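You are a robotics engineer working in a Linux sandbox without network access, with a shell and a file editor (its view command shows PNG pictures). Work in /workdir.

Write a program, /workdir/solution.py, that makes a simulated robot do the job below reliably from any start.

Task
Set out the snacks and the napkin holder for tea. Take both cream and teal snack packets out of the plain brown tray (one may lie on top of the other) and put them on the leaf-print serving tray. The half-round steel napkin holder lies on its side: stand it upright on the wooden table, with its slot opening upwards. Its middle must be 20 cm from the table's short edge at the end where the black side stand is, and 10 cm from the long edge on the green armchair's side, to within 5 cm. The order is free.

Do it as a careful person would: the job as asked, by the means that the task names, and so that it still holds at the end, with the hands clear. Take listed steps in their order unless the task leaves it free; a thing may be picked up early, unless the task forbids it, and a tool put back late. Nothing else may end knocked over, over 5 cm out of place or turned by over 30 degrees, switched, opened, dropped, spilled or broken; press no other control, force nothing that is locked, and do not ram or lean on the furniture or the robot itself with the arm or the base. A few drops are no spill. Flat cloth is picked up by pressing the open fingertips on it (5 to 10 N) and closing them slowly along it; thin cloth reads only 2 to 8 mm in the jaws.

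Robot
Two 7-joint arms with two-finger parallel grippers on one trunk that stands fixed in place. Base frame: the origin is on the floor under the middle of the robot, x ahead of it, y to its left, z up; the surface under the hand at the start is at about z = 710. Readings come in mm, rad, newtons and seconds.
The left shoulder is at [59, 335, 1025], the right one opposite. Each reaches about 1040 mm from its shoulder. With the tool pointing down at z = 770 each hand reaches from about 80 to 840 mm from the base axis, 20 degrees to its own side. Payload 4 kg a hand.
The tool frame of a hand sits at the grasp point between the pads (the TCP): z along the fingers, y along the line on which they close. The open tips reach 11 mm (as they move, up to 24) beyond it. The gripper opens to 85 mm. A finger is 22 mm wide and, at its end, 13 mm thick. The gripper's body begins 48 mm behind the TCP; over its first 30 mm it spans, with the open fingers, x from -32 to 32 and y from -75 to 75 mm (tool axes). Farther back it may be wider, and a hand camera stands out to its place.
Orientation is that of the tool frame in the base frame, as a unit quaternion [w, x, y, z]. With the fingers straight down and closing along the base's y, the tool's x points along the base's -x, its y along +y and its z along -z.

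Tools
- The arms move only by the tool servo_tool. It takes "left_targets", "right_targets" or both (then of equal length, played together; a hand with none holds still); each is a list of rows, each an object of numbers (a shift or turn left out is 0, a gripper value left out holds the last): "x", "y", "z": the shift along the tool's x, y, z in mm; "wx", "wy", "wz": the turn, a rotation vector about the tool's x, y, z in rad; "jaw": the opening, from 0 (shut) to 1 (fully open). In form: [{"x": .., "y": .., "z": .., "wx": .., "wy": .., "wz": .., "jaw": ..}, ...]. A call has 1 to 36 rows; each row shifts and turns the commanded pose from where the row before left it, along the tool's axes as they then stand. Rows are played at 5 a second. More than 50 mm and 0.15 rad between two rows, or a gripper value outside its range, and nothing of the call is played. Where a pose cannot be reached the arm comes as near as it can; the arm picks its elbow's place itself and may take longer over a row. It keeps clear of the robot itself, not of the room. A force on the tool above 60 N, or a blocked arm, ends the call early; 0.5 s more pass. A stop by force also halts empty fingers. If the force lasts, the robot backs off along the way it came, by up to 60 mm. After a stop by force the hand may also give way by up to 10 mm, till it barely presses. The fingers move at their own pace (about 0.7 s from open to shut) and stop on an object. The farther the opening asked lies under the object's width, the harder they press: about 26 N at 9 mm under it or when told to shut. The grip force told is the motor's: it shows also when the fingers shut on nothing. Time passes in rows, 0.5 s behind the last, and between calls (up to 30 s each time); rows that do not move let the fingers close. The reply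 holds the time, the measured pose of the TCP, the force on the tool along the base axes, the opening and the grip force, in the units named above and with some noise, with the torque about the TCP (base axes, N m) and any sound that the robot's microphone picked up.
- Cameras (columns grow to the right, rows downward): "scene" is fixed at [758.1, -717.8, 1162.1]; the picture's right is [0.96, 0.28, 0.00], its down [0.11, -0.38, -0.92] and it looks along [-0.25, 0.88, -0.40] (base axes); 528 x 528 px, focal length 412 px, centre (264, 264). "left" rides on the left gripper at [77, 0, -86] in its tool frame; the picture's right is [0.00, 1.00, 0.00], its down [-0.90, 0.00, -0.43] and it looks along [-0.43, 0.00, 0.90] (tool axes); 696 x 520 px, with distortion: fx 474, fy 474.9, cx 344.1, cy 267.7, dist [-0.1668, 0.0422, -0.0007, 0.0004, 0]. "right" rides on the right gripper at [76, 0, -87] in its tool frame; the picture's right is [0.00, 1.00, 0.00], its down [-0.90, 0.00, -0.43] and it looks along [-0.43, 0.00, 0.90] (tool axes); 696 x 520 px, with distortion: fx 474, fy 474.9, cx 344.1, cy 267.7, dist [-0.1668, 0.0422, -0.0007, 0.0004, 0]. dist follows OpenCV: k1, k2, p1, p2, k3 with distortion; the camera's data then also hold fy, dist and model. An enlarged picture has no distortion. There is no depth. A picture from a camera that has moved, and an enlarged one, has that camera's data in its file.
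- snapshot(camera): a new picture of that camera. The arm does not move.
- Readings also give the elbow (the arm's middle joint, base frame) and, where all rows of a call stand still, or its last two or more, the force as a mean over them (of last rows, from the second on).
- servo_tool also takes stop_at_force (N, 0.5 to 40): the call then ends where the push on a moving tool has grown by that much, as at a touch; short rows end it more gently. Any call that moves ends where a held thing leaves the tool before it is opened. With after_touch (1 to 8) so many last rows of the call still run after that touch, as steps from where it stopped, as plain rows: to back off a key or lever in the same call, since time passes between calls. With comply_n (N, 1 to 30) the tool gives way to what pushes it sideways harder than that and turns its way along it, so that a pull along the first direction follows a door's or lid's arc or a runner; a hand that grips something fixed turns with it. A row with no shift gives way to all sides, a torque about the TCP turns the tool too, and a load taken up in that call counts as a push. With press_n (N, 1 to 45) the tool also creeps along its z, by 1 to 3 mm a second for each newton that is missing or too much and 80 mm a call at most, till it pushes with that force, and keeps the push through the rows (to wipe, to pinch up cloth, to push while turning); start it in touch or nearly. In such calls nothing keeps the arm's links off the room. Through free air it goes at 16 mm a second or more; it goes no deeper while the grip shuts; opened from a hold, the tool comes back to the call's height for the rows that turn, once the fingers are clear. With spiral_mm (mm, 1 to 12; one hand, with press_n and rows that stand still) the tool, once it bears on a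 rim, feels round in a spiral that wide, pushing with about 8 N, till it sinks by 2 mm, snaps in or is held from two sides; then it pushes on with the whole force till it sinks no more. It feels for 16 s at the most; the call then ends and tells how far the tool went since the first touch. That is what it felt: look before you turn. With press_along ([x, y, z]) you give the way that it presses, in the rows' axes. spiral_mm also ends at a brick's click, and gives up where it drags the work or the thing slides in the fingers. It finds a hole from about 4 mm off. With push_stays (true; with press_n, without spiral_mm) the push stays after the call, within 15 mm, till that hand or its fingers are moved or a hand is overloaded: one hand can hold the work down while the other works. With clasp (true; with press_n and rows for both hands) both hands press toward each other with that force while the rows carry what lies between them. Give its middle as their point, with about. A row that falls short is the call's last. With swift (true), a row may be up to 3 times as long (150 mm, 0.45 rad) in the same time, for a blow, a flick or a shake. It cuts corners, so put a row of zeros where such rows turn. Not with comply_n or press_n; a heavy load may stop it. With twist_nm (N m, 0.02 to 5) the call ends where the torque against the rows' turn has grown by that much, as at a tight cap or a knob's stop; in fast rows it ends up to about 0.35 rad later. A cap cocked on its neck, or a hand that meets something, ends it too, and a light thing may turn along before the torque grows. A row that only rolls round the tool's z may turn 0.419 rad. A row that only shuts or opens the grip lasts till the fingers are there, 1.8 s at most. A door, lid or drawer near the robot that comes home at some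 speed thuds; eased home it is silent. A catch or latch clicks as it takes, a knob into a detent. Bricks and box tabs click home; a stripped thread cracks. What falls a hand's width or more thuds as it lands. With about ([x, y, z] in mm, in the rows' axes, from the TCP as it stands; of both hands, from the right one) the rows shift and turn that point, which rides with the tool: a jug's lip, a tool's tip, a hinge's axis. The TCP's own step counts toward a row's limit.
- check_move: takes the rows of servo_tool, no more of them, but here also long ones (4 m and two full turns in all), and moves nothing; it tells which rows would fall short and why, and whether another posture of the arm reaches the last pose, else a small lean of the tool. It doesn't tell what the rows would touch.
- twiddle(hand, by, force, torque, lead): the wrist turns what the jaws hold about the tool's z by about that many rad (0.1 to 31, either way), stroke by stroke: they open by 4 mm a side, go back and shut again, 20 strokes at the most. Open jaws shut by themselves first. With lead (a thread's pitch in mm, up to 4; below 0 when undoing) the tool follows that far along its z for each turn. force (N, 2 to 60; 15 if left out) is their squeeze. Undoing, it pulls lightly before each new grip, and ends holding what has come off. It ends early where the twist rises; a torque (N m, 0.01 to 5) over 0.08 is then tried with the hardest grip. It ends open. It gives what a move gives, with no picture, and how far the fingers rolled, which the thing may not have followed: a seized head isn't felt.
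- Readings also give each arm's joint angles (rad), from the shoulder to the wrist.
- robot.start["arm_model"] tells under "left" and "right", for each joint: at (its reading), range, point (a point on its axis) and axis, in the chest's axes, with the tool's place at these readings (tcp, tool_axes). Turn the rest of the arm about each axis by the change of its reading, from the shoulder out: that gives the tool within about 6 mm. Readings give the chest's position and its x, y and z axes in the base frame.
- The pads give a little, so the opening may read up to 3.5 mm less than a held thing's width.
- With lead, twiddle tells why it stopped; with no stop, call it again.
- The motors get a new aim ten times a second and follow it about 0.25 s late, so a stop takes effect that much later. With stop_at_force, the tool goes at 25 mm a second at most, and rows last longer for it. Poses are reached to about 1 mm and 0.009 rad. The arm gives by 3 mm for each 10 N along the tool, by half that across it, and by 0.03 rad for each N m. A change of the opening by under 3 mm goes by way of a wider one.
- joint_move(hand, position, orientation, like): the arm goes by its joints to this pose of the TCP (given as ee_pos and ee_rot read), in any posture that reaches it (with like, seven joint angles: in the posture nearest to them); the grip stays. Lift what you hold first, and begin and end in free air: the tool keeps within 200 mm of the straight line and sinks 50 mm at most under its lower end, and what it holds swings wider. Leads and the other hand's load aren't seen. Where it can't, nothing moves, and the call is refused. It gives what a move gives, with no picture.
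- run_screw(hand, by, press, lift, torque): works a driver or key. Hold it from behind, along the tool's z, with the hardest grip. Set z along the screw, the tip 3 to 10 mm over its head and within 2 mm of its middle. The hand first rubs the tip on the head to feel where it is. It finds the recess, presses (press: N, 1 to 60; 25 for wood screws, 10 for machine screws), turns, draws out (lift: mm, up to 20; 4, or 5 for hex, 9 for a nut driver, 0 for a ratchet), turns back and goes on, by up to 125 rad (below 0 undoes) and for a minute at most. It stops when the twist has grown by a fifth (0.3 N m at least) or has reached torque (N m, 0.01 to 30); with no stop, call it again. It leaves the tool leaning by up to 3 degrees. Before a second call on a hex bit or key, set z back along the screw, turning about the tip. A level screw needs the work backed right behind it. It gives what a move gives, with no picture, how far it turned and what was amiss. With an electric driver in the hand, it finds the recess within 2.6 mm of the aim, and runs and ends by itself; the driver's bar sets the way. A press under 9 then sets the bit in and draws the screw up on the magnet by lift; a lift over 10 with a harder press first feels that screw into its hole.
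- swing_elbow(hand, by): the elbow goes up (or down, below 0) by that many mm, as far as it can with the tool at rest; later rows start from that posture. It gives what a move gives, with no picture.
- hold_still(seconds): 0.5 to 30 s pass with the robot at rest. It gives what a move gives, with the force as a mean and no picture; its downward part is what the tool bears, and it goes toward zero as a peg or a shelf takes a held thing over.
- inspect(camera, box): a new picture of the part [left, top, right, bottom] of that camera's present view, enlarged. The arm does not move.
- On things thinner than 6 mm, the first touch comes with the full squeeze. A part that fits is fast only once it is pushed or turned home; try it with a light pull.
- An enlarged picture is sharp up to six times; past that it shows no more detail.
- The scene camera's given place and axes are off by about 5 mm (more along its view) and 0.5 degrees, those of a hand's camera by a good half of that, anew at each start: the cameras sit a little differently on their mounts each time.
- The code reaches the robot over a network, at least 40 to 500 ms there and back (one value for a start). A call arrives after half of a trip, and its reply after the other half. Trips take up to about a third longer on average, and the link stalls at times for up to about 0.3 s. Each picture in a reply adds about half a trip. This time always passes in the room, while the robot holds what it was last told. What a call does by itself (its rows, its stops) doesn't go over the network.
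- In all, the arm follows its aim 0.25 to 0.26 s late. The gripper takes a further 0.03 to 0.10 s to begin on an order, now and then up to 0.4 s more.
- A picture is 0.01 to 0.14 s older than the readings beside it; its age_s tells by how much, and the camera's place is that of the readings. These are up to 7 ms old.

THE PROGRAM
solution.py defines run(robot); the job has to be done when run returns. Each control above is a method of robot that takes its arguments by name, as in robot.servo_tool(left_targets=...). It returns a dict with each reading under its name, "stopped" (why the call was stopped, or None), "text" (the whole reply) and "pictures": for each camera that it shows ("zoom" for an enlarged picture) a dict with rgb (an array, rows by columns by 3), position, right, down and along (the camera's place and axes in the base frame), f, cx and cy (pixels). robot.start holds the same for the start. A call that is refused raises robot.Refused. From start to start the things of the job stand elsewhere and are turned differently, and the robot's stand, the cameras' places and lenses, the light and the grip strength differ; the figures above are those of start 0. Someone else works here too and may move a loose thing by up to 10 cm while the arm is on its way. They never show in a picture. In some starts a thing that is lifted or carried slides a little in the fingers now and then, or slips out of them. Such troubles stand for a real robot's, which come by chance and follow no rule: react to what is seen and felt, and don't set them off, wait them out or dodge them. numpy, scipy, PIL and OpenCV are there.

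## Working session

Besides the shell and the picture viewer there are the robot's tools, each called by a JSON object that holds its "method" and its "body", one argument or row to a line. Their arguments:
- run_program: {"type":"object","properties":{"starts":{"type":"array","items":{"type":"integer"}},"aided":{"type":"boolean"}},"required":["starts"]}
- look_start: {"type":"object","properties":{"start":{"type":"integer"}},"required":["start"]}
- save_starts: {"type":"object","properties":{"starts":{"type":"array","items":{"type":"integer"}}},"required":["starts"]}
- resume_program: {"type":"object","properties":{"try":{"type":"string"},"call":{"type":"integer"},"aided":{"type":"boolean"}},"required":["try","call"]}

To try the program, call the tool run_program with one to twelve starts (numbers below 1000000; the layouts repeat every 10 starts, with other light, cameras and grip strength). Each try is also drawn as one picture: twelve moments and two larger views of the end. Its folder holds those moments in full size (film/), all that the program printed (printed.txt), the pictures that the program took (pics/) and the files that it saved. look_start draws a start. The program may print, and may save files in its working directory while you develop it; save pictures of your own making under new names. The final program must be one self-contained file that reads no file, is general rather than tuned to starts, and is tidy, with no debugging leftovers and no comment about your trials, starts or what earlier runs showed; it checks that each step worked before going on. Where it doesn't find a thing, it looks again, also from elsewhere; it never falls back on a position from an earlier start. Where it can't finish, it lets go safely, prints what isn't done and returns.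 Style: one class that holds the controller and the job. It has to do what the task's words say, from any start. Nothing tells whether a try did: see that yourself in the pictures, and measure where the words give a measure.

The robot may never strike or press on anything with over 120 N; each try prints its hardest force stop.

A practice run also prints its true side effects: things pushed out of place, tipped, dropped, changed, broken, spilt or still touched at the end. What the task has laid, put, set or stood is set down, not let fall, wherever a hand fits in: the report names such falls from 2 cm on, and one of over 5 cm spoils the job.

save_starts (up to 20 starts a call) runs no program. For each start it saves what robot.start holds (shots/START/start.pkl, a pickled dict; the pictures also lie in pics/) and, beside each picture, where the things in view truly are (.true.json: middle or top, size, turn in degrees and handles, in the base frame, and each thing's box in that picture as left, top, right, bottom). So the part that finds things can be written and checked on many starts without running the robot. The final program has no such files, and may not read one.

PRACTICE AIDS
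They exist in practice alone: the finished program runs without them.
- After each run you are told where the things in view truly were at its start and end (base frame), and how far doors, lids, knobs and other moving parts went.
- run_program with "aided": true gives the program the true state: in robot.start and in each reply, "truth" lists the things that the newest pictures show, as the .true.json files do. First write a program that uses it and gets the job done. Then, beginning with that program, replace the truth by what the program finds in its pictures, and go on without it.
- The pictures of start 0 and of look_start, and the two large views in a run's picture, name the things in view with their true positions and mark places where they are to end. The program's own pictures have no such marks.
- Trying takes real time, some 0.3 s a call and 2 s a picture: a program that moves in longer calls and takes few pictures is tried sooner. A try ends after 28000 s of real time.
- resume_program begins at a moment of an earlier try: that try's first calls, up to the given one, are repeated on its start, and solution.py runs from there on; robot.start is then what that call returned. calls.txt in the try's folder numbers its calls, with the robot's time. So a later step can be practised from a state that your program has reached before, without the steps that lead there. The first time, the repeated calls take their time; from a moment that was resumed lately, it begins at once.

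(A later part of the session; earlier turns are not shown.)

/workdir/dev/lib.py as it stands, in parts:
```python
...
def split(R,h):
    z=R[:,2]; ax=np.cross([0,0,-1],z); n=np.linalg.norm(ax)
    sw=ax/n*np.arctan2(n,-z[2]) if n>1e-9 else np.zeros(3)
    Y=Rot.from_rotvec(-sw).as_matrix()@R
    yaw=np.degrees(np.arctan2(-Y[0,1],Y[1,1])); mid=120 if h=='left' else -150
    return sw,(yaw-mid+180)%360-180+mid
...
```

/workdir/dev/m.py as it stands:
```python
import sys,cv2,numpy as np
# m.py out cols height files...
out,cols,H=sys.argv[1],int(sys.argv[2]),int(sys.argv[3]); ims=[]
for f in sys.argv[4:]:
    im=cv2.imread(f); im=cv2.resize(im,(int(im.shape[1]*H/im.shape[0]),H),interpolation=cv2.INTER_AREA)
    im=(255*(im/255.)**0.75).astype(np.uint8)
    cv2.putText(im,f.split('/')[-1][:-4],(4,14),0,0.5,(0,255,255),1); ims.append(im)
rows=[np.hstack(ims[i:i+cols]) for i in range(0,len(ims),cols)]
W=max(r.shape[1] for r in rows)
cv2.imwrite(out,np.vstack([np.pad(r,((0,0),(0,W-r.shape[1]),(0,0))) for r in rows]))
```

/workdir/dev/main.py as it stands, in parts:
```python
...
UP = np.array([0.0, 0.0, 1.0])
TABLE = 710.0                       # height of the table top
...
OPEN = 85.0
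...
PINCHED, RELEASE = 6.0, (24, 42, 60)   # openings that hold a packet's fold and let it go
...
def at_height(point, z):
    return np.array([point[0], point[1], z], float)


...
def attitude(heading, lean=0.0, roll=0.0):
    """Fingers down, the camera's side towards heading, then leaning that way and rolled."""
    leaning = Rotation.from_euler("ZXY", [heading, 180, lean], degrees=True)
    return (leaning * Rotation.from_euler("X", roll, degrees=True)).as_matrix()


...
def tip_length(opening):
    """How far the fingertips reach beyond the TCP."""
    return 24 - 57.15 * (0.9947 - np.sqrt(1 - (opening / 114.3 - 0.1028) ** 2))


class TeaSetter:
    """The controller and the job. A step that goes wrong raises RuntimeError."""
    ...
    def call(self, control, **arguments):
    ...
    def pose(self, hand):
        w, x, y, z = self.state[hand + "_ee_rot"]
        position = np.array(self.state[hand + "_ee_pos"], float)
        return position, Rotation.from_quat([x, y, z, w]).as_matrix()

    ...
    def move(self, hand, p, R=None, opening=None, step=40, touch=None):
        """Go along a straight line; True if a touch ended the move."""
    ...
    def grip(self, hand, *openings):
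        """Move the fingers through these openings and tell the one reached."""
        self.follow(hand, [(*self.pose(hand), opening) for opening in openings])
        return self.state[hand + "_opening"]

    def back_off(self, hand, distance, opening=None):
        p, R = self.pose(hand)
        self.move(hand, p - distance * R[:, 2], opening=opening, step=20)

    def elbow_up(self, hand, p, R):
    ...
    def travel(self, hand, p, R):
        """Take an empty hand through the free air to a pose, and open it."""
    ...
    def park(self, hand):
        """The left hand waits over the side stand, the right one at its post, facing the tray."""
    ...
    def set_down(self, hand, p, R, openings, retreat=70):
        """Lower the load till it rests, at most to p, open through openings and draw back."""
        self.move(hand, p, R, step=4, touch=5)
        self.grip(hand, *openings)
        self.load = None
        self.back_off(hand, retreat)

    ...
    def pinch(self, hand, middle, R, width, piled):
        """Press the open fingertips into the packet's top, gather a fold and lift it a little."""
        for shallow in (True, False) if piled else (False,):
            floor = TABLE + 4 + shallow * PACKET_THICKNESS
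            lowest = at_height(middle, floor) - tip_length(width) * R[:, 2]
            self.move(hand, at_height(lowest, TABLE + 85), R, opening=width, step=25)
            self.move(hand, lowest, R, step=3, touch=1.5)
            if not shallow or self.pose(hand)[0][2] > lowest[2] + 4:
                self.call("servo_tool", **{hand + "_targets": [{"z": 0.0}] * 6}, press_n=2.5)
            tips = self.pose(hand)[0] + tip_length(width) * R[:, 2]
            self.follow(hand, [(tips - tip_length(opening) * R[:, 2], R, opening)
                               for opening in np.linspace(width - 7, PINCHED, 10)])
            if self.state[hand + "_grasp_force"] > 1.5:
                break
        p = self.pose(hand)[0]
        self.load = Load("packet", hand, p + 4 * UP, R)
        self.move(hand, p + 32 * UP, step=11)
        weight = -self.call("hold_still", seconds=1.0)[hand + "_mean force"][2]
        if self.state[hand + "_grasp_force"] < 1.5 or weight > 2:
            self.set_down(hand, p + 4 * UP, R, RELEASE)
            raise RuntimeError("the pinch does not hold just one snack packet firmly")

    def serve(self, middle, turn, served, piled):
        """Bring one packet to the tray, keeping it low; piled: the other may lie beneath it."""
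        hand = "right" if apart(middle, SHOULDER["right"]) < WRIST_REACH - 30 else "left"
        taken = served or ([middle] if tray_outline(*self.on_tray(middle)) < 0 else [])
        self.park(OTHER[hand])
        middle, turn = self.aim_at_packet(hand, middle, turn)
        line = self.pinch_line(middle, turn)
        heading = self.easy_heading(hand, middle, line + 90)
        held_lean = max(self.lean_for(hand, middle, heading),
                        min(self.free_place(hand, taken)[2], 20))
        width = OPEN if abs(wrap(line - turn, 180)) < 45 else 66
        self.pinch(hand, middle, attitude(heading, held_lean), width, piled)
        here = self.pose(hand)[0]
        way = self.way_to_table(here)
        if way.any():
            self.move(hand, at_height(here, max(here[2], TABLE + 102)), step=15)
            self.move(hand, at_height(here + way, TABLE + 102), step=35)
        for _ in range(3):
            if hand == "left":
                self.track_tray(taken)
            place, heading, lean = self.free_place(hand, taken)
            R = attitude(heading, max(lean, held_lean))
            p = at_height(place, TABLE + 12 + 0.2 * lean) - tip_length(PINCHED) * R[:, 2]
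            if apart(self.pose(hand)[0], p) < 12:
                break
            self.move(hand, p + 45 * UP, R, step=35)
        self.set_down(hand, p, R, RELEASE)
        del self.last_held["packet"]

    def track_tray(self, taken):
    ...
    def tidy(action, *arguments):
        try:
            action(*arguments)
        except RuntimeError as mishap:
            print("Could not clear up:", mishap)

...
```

View /workdir/dev/v.png

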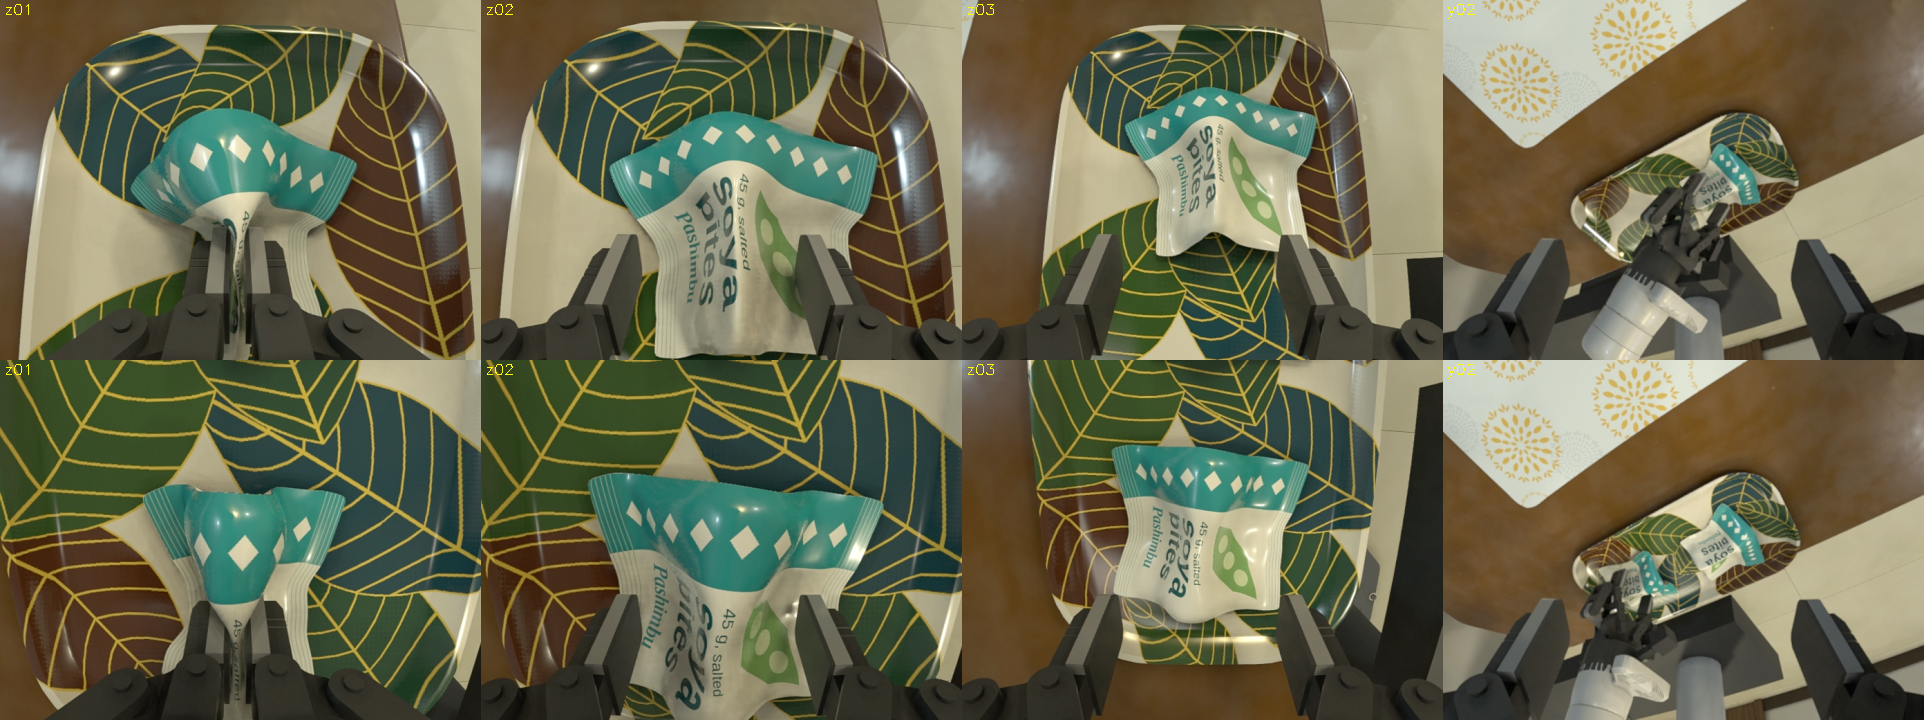

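```bash
cd /workdir/dev; cat > rl.py <<'EOF'
import re,glob,sys,numpy as np
W=[];E=[];out=[]
vec=lambda l: np.array(re.search(r'\[(.*?)\]',l).group(1).split(),float)
for d in sorted(sum([glob.glob('../runs/'+a) for a in sys.argv[1:]],[])):
    try: L=open(d+'/log.txt').read().splitlines()
    except: continue
    for i,l in enumerate(L):
        if 'weight' in l:
            a,b=map(float,l.split()[2:4]); W.append(min(a,b)); E.append(b if a<b else a)
        if 'grip<set_down<serve' in l and 'back_off' in L[i+1]:
            p=vec(l); q=vec(L[i+1]); lean=np.degrees(np.arctan2(np.hypot(*(q-p)[:2]),(q-p)[2]))
            for x in L[i:i+14]:
                if ' packet [' in x and '[(' in x:
                    c=[np.array(eval(m)) for m in re.findall(r'\((\[[^]]*\])',x)]; c=min(c,key=lambda c:np.hypot(*(c-p)[:2]))
                    out.append((round(np.hypot(*(c-p)[:2])),round(lean),(c-p)[:2].tolist(),p.tolist(),d[8:],re.search(r'F \[[^]]*\]',L[i-1]).group(0))); break
print('held',np.percentile(W,[0,2,10,50,90,98,100]),'empty',np.percentile(E,[0,2,10,50,90,98,100]),np.std(E),len(E))
out.sort(reverse=True); print(len(out))
for o in out[:22]: print(o)
a=np.array([o[:2] for o in out]); 
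for lo,hi in((0,10),(10,20),(20,30),(30,45)):
    k=(a[:,1]>=lo)&(a[:,1]<hi); print(lo,hi,k.sum(),np.percentile(a[k,0],[50,90]) if k.any() else '')
EOF
python3 rl.py '016*' '02[2-7]*'; grep -l "let fall" ../runs/*/printed.txt
```

```text
held [-1.08  -0.752 -0.63  -0.47  -0.29  -0.2    0.05 ] empty [-0.41  -0.256 -0.16  -0.01   0.13   0.218  0.27 ] 0.115387478882166 161
96
(132, 1, [-13.0, -131.0], [392.0, -80.0, 746.0], '016_start68', 'F [1.0, 0.0, 1.4]')
(29, 0, [-28.0, -9.0], [390.0, -90.0, 748.0], '023_start1008', 'F [-0.7, -0.9, 3.6]')
(26, 11, [25.0, 6.0], [336.0, -367.0, 748.0], '023_start1011', 'F [0.5, -0.3, 0.7]')
(26, 0, [-26.0, 5.0], [384.0, -148.0, 746.0], '016_start70', 'F [1.1, 0.9, 0.5]')
(22, 38, [12.0, -19.0], [320.0, -498.0, 748.0], '027_start3005', 'F [0.0, -1.2, 1.4]')
(22, 0, [22.0, 1.0], [507.0, -138.0, 745.0], '023_start1010', 'F [0.3, 0.7, 1.3]')
(21, 0, [-21.0, 2.0], [389.0, -145.0, 746.0], '016_start60', 'F [0.6, 0.0, 1.7]')
(20, 20, [-16.0, -12.0], [363.0, -390.0, 748.0], '016_start66', 'F [0.1, -0.3, 2.4]')
(19, 13, [19.0, -3.0], [417.0, -342.0, 748.0], '027_start3004', 'F [0.0, -0.4, 0.7]')
(19, 1, [18.0, 7.0], [502.0, -143.0, 748.0], '016_start60', 'F [-0.3, 0.7, 2.5]')
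(19, 1, [-1.0, 19.0], [379.0, -267.0, 754.0], '024_start2016', 'F [-0.3, 1.0, 3.1]')
(18, 40, [-17.0, 5.0], [319.0, -498.0, 749.0], '027_start3015', 'F [0.4, -0.6, 2.0]')
(18, 39, [1.0, -18.0], [316.0, -498.0, 749.0], '024_start2015', 'F [0.1, 0.2, 0.4]')
(18, 2, [-14.0, 11.0], [390.0, -221.0, 748.0], '016_start68', 'F [1.6, 0.5, 0.0]')
(18, 1, [-18.0, 1.0], [372.0, -255.0, 745.0], '023_start1006', 'F [-0.1, -0.1, 2.0]')
(17, 40, [-6.0, -16.0], [313.0, -500.0, 749.0], '023_start1005', 'F [0.7, -1.1, 2.9]')
(17, 11, [-14.0, -10.0], [338.0, -368.0, 747.0], '023_start1001', 'F [-0.8, 0.1, 1.6]')
(17, 1, [-17.0, -1.0], [387.0, -219.0, 747.0], '023_start1008', 'F [-0.2, -1.1, 1.9]')
(16, 1, [13.0, 9.0], [436.0, -219.0, 746.0], '027_start3007', 'F [-0.1, -0.1, 1.5]')
(16, 1, [-14.0, 8.0], [374.0, -270.0, 747.0], '027_start3002', 'F [0.8, -0.9, 1.8]')
(16, 1, [-15.0, -5.0], [388.0, -137.0, 745.0], '024_start2012', 'F [0.4, 0.1, 1.8]')
(15, 11, [14.0, -4.0], [337.0, -368.0, 751.0], '016_start71', 'F [0.3, -0.7, 1.1]')
0 10 69 [ 9.  18.2]
10 20 19 [ 9.  17.4]
20 30 3 [13.  18.6]
30 45 5 [18.  20.4]
```

```bash
cd /workdir/dev; cat > st.py <<'EOF'

import os, re
START = int((re.findall(r'start(\d+)', os.getcwd()) or [0])[0])
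def run(robot):
    s = TeaSetter(robot); h = 'left'; k = START // 10 % 6
    lean_set, deeper, squeeze = [(40, 0, 6), (40, 6, 6), (40, 0, 0), (40, 6, 0), (20, 8, 0), (0, 8, 0)][k]
    global PINCHED; PINCHED = float(squeeze)
    print('variant', lean_set, deeper, squeeze)
    def truth(tag=None):
        r = robot.snapshot(camera='left')
        if tag: cv2.imwrite(tag + '.png', r['pictures']['left']['rgb'][..., ::-1])
        T = [np.array(t['centre']) for t in r['truth'] if t['name'][:4] == 'snac']
        return min(T, key=lambda c: np.linalg.norm(c - s.pose(h)[0])) if T else None
    s.park('right'); c = np.array([611., 178, 742]); s.travel(h, at_height(c, 900), attitude(-90, 20)); out = []
    for i in range(10):
        try:
            s.pinch(h, c, attitude(-90, 20), OPEN, i == 0)
            if i == 0:
                s.move(h, at_height(c, 812)); s.move(h, at_height((600, -60), 812))
            R = attitude(-90, lean_set); p = at_height((560, -120), TABLE + 12 + 0.2 * lean_set - deeper) - tip_length(6) * R[:, 2]
            s.move(h, p + 45 * UP, R); s.set_down(h, p, R, RELEASE); c = truth(f'c{i}')
            out.append((c - at_height(p, 0)).round().astype(int).tolist())
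            if c[2] > 733:
                for j in range(4):
                    w = s.call('hold_still', seconds=1.0)['left_mean force'][2]; c = truth(f'c{i}_{j}'); print('CLING', i, w, c)
                s.move(h, at_height(s.pose(h)[0], 880)); c = truth(); print('  up', c)
        except RuntimeError as e:
            out.append('x'); s.tidy(s.let_go); s.travel(h, at_height(s.pose(h)[0], 950), attitude(-90, 20)); c = truth()
            if c is None: break
    print(out)
EOF
cat main.py st.py > ../solution.py
```

```text
(no output)
```

{"method": "run_program", "body": {
  "starts": [305,315,325,335,345,355],
  "aided": true
}}

```text
start 305: the program ran to its end; ended at 251 s after 114 calls; force stops 0; side effects: none; picture: runs/030_start305/film.png
truly, at the start (base frame, mm): snack packet middle [611.0, 178.0, 742.0], turned 89.0 degrees; serving tray top [315.0, -451.0, 713.0], turned -90.0 degrees; snack packet middle [611.0, 177.0, 723.0], turned 90.0 degrees; napkin holder middle [571.0, 304.0, 725.0], turned 39.0 degrees; brown tray middle [672.0, 230.0, 731.0], turned -90.0 degrees; tea cup middle [726.0, 232.0, 743.0], turned 10.0 degrees; tea cup middle [774.0, 205.0, 743.0], turned 80.0 degrees; tea cup middle [770.0, 277.0, 743.0], turned -92.0 degrees; tea cup middle [816.0, 251.0, 743.0], turned 87.0 degrees; leaf-print serving tray middle [315.0, -451.0, 718.0], turned -90.0 degrees
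truly, at the end (base frame, mm): snack packet middle [548.0, -129.0, 722.0]; serving tray top [315.0, -451.0, 713.0], turned -90.0 degrees; snack packet middle [612.0, 177.0, 722.0]; napkin holder middle [571.0, 304.0, 725.0], turned 39.0 degrees; brown tray middle [672.0, 230.0, 731.0], turned -90.0 degrees; tea cup middle [726.0, 232.0, 743.0], turned 10.0 degrees; tea cup middle [774.0, 205.0, 743.0], turned 80.0 degrees; placemat middle [657.0, -525.0, 710.0]; leaf-print serving tray middle [315.0, -451.0, 718.0], turned -90.0 degrees; tea cup middle [816.0, 251.0, 743.0], turned 87.0 degrees
variant 40 0 6
[[-4, -23, 723], [-6, -33, 723], [8, -22, 727], [-9, -23, 729], [-17, -18, 726], [-13, -26, 725], [-14, -18, 725], [-8, -16, 725], [-8, -31, 724], [-12, -25, 723]]

start 315: the program ran to its end; ended at 271 s after 114 calls; force stops 0; side effects: none; picture: runs/030_start315/film.png
truly, at the start (base frame, mm): snack packet middle [611.0, 178.0, 742.0], turned 89.0 degrees; serving tray top [315.0, -451.0, 713.0], turned -90.0 degrees; snack packet middle [611.0, 177.0, 723.0], turned 90.0 degrees; napkin holder middle [571.0, 304.0, 725.0], turned 39.0 degrees; table top [701.0, -720.0, 710.0], turned -90.0 degrees; placemat middle [657.0, -525.0, 710.0]; brown tray middle [672.0, 230.0, 731.0], turned -90.0 degrees; tea cup middle [726.0, 232.0, 743.0], turned 10.0 degrees; leaf-print serving tray middle [315.0, -451.0, 718.0], turned -90.0 degrees; tea cup middle [774.0, 205.0, 743.0], turned 80.0 degrees; tea cup middle [770.0, 277.0, 743.0], turned -92.0 degrees; tea cup middle [816.0, 251.0, 743.0], turned 87.0 degrees
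truly, at the end (base frame, mm): snack packet middle [546.0, -130.0, 723.0]; serving tray top [315.0, -451.0, 713.0], turned -90.0 degrees; snack packet middle [612.0, 177.0, 722.0]; napkin holder middle [571.0, 304.0, 725.0], turned 39.0 degrees; brown tray middle [672.0, 230.0, 731.0], turned -90.0 degrees; tea cup middle [726.0, 232.0, 743.0], turned 10.0 degrees; tea cup middle [774.0, 205.0, 743.0], turned 80.0 degrees; placemat middle [657.0, -525.0, 710.0]; leaf-print serving tray middle [315.0, -451.0, 718.0], turned -90.0 degrees; tea cup middle [816.0, 251.0, 743.0], turned 87.0 degrees; tea cup middle [770.0, 277.0, 743.0], turned -92.0 degrees
variant 40 6 6
[[-4, -19, 722], [-16, -27, 721], [-19, -20, 721], [-8, -23, 724], [-13, -23, 727], [-7, -25, 727], [-15, -22, 724], [9, -23, 725], [-11, -20, 724], [-14, -26, 723]]

start 325: the program ran to its end; ended at 363 s after 134 calls; force stops 0; side effects: snack packet tipped; picture: runs/030_start325/film.png
truly, at the start (base frame, mm): snack packet middle [611.0, 178.0, 742.0], turned 89.0 degrees; serving tray top [315.0, -451.0, 713.0], turned -90.0 degrees; snack packet middle [611.0, 177.0, 723.0], turned 90.0 degrees; napkin holder middle [571.0, 304.0, 725.0], turned 39.0 degrees; brown tray middle [672.0, 230.0, 731.0], turned -90.0 degrees; tea cup middle [726.0, 232.0, 743.0], turned 10.0 degrees; tea cup middle [774.0, 205.0, 743.0], turned 80.0 degrees; tea cup middle [770.0, 277.0, 743.0], turned -92.0 degrees; tea cup middle [816.0, 251.0, 743.0], turned 87.0 degrees; leaf-print serving tray middle [315.0, -451.0, 718.0], turned -90.0 degrees; placemat middle [657.0, -525.0, 710.0]
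truly, at the end (base frame, mm): snack packet middle [550.0, -119.0, 732.0]; serving tray top [315.0, -451.0, 713.0], turned -90.0 degrees; snack packet middle [613.0, 177.0, 722.0]; napkin holder middle [571.0, 304.0, 725.0], turned 39.0 degrees; brown tray middle [672.0, 230.0, 731.0], turned -90.0 degrees; tea cup middle [726.0, 232.0, 743.0], turned 10.0 degrees; tea cup middle [774.0, 205.0, 743.0], turned 80.0 degrees; placemat middle [657.0, -525.0, 710.0]; leaf-print serving tray middle [315.0, -451.0, 718.0], turned -90.0 degrees; tea cup middle [816.0, 251.0, 743.0], turned 87.0 degrees
variant 40 0 0
CLING 5 0.09 [ 557. -122.  734.]
CLING 5 -0.01 [ 557. -122.  734.]
CLING 5 0.03 [ 557. -122.  734.]
CLING 5 0.08 [ 557. -122.  734.]
  up [ 557. -122.  734.]
CLING 6 0.13 [ 563. -124.  734.]
CLING 6 -0.02 [ 563. -124.  734.]
CLING 6 -0.23 [ 563. -124.  734.]
CLING 6 -0.01 [ 563. -124.  734.]
  up [ 563. -124.  734.]
[[-6, -21, 722], [-7, -23, 723], [-18, -30, 720], [5, -23, 727], [-3, -6, 733], [-3, -18, 734], [3, -20, 734], [47, -2, 723], [-17, -20, 729], [-10, -15, 732]]

start 335: the program ran to its end; ended at 301 s after 114 calls; force stops 0; side effects: none; picture: runs/030_start335/film.png
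truly, at the start (base frame, mm): snack packet middle [611.0, 178.0, 742.0], turned 89.0 degrees; serving tray top [315.0, -451.0, 713.0], turned -90.0 degrees; snack packet middle [611.0, 177.0, 723.0], turned 90.0 degrees; napkin holder middle [571.0, 304.0, 725.0], turned 39.0 degrees; brown tray middle [672.0, 231.0, 731.0], turned -90.0 degrees; tea cup middle [726.0, 233.0, 743.0], turned 10.0 degrees; tea cup middle [774.0, 205.0, 743.0], turned 80.0 degrees; tea cup middle [770.0, 278.0, 743.0], turned -92.0 degrees; tea cup middle [815.0, 251.0, 743.0], turned 87.0 degrees; leaf-print serving tray middle [315.0, -451.0, 718.0], turned -90.0 degrees
truly, at the end (base frame, mm): snack packet middle [522.0, -109.0, 722.0]; serving tray top [315.0, -451.0, 713.0], turned -90.0 degrees; snack packet middle [611.0, 177.0, 722.0]; napkin holder middle [571.0, 304.0, 725.0], turned 39.0 degrees; brown tray middle [672.0, 231.0, 731.0], turned -90.0 degrees; tea cup middle [726.0, 233.0, 743.0], turned 10.0 degrees; tea cup middle [774.0, 205.0, 743.0], turned 80.0 degrees; placemat middle [658.0, -525.0, 710.0]; leaf-print serving tray middle [315.0, -451.0, 718.0], turned -90.0 degrees; tea cup middle [815.0, 251.0, 743.0], turned 87.0 degrees; tea cup middle [770.0, 278.0, 743.0], turned -92.0 degrees
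variant 40 6 0
[[3, -19, 722], [-17, -25, 721], [-17, -26, 721], [-20, -30, 722], [-17, -28, 722], [-19, -23, 722], [-20, -13, 721], [-21, -22, 720], [-18, -24, 720], [-36, -6, 722]]

start 345: the program ran to its end; ended at 286 s after 114 calls; force stops 0; side effects: none; picture: runs/030_start345/film.png
truly, at the start (base frame, mm): snack packet middle [611.0, 178.0, 742.0], turned 89.0 degrees; serving tray top [315.0, -451.0, 713.0], turned -90.0 degrees; snack packet middle [611.0, 177.0, 723.0], turned 90.0 degrees; napkin holder middle [571.0, 304.0, 725.0], turned 39.0 degrees; brown tray middle [672.0, 231.0, 731.0], turned -90.0 degrees; tea cup middle [726.0, 233.0, 743.0], turned 10.0 degrees; leaf-print serving tray middle [315.0, -451.0, 718.0], turned -90.0 degrees; tea cup middle [774.0, 205.0, 743.0], turned 80.0 degrees; tea cup middle [770.0, 278.0, 743.0], turned -92.0 degrees; placemat middle [658.0, -525.0, 710.0]; tea cup middle [815.0, 251.0, 743.0], turned 87.0 degrees
truly, at the end (base frame, mm): snack packet middle [558.0, -120.0, 721.0]; serving tray top [315.0, -451.0, 713.0], turned -90.0 degrees; snack packet middle [611.0, 177.0, 722.0]; napkin holder middle [571.0, 304.0, 725.0], turned 39.0 degrees; brown tray middle [672.0, 231.0, 731.0], turned -90.0 degrees; placemat middle [658.0, -525.0, 710.0]; tea cup middle [774.0, 205.0, 743.0], turned 80.0 degrees; tea cup middle [726.0, 233.0, 743.0], turned 10.0 degrees; leaf-print serving tray middle [315.0, -451.0, 718.0], turned -90.0 degrees; tea cup middle [815.0, 251.0, 743.0], turned 87.0 degrees; tea cup middle [770.0, 278.0, 743.0], turned -92.0 degrees
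variant 20 8 0
[[-10, -10, 721], [-2, -6, 722], [-7, -9, 724], [-3, -9, 725], [-14, -14, 724], [-19, -12, 723], [-20, -12, 722], [10, -15, 723], [1, -13, 723], [-2, -8, 721]]

start 355: the program ran to its end; ended at 309 s after 114 calls; force stops 0; side effects: none; picture: runs/030_start355/film.png
truly, at the start (base frame, mm): snack packet middle [611.0, 178.0, 742.0], turned 89.0 degrees; serving tray top [315.0, -451.0, 713.0], turned -90.0 degrees; snack packet middle [611.0, 177.0, 723.0], turned 90.0 degrees; napkin holder middle [571.0, 304.0, 725.0], turned 39.0 degrees; brown tray middle [672.0, 230.0, 731.0], turned -90.0 degrees; leaf-print serving tray middle [315.0, -451.0, 718.0], turned -90.0 degrees; tea cup middle [726.0, 232.0, 743.0], turned 10.0 degrees
truly, at the end (base frame, mm): snack packet middle [543.0, -124.0, 722.0]; serving tray top [315.0, -451.0, 713.0], turned -90.0 degrees; snack packet middle [618.0, 178.0, 723.0]; napkin holder middle [572.0, 304.0, 725.0], turned 39.0 degrees; placemat middle [657.0, -525.0, 710.0]; brown tray middle [672.0, 230.0, 731.0], turned -90.0 degrees; tea cup middle [774.0, 205.0, 743.0], turned 80.0 degrees; tea cup middle [726.0, 232.0, 743.0], turned 10.0 degrees; leaf-print serving tray middle [315.0, -451.0, 718.0], turned -90.0 degrees
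variant 0 8 0
[[-26, 1, 723], [-4, -2, 723], [-15, -6, 722], [-6, -1, 724], [2, -8, 725], [-24, -4, 724], [-10, 2, 726], [-22, -9, 724], [-24, -1, 723], [-17, -4, 722]]
```

```bash
cd /workdir/dev; R=../runs; python3 m.py v.png 4 330 $R/030_start325/c[4-7].png $R/030_start335/c[89].png $R/030_start305/c[09].png
```

```text
(no output)
```

View /workdir/dev/v.png

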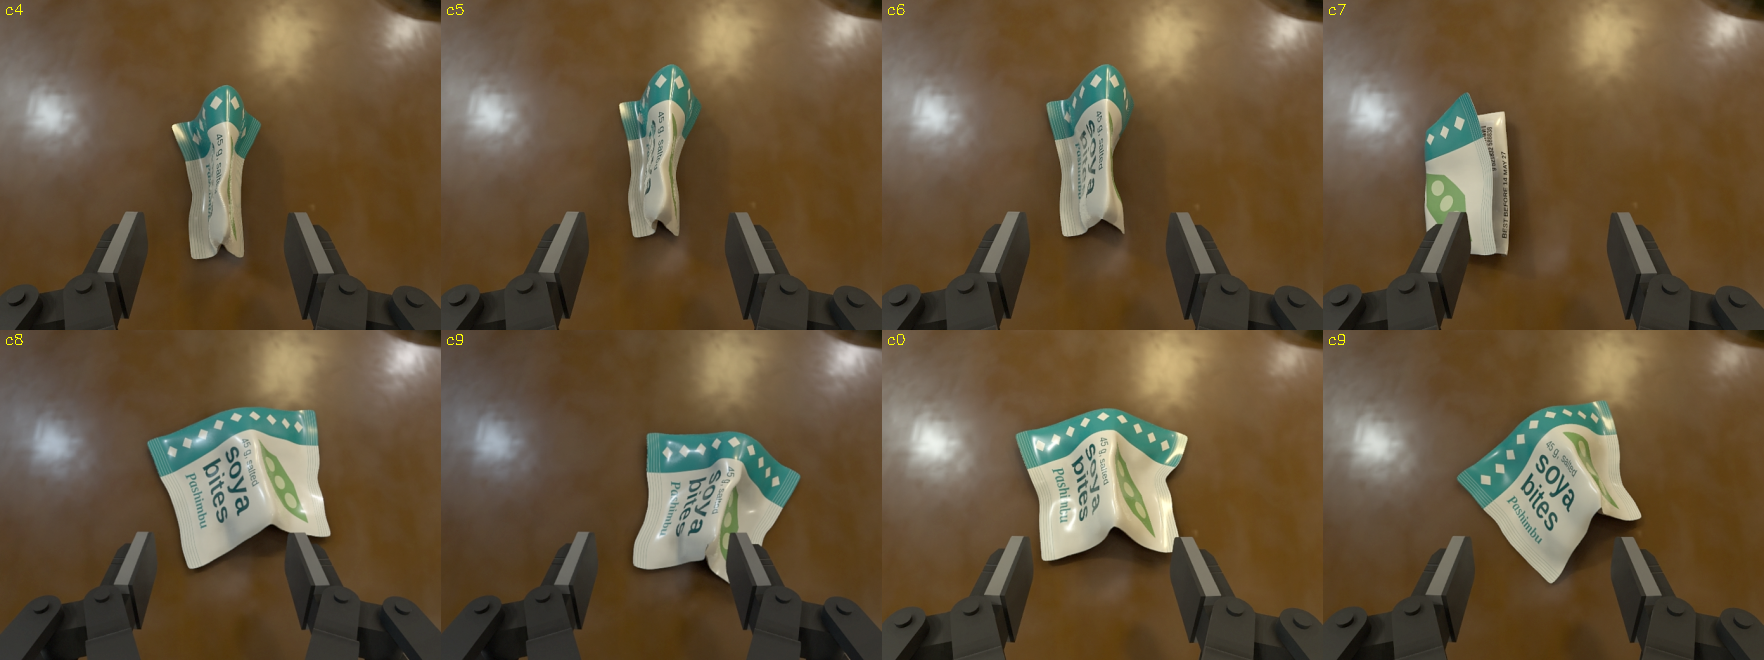

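```bash
cd /workdir/dev; cp main.py main_v5.py; python3 - <<'EOF'
s=open('main.py').read()
s=s.replace('''    def back_off(self, hand, distance, opening=None):
        p, R = self.pose(hand)
        self.move(hand, p - distance * R[:, 2], opening=opening, step=20)
''','''    def weigh(self, hand, seconds):
        return -self.call("hold_still", seconds=seconds)[hand + "_mean force"][2]

    def back_off(self, hand, distance):
        p, R = self.pose(hand)
        self.move(hand, p - distance * R[:, 2], step=20)
''')
s=s.replace('''        weight = -self.call("hold_still", seconds=1.0)[hand + "_mean force"][2]
        if self.state[hand + "_grasp_force"] < 1.5 or weight > 2:
''','''        if self.weigh(hand, 1.0) > 2 or self.state[hand + "_grasp_force"] < 1.5:
''')
s=s.replace('''        self.set_down(hand, p, R, RELEASE)
        del self.last_held["packet"]
''','''        self.lay_down(hand, p, R)

    def lay_down(self, hand, p, R):
        """Set the packet down, and stay close over it for as long as it clings to a finger."""
        self.set_down(hand, p, R, RELEASE, retreat=45)
        for _ in range(6):
            self.grip(hand, RELEASE[-1], OPEN)
            if self.weigh(hand, 4.0) < 0.14:
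                del self.last_held["packet"]
                return
        raise RuntimeError("the snack packet clings to a finger")
''')
open('main.py','w').write(s)
EOF
grep -n "back_off" main.py; diff main_v5.py main.py; cat main.py trace.py > ../solution.py
```

```text
207:    def back_off(self, hand, distance):
290:        self.back_off(hand, retreat)
297:                self.back_off(hand, 110)
637:        self.back_off(giver, 120)
204c204,207
<     def back_off(self, hand, distance, opening=None):
---
>     def weigh(self, hand, seconds):
>         return -self.call("hold_still", seconds=seconds)[hand + "_mean force"][2]
> 
>     def back_off(self, hand, distance):
206c209
<         self.move(hand, p - distance * R[:, 2], opening=opening, step=20)
---
>         self.move(hand, p - distance * R[:, 2], step=20)
771,772c774
<         weight = -self.call("hold_still", seconds=1.0)[hand + "_mean force"][2]
<         if self.state[hand + "_grasp_force"] < 1.5 or weight > 2:
---
>         if self.weigh(hand, 1.0) > 2 or self.state[hand + "_grasp_force"] < 1.5:
802,803c804,814
<         self.set_down(hand, p, R, RELEASE)
<         del self.last_held["packet"]
---
>         self.lay_down(hand, p, R)
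> 
>     def lay_down(self, hand, p, R):
>         """Set the packet down, and stay close over it for as long as it clings to a finger."""
>         self.set_down(hand, p, R, RELEASE, retreat=45)
>         for _ in range(6):
>             self.grip(hand, RELEASE[-1], OPEN)
>             if self.weigh(hand, 4.0) < 0.14:
>                 del self.last_held["packet"]
>                 return
>         raise RuntimeError("the snack packet clings to a finger")
```

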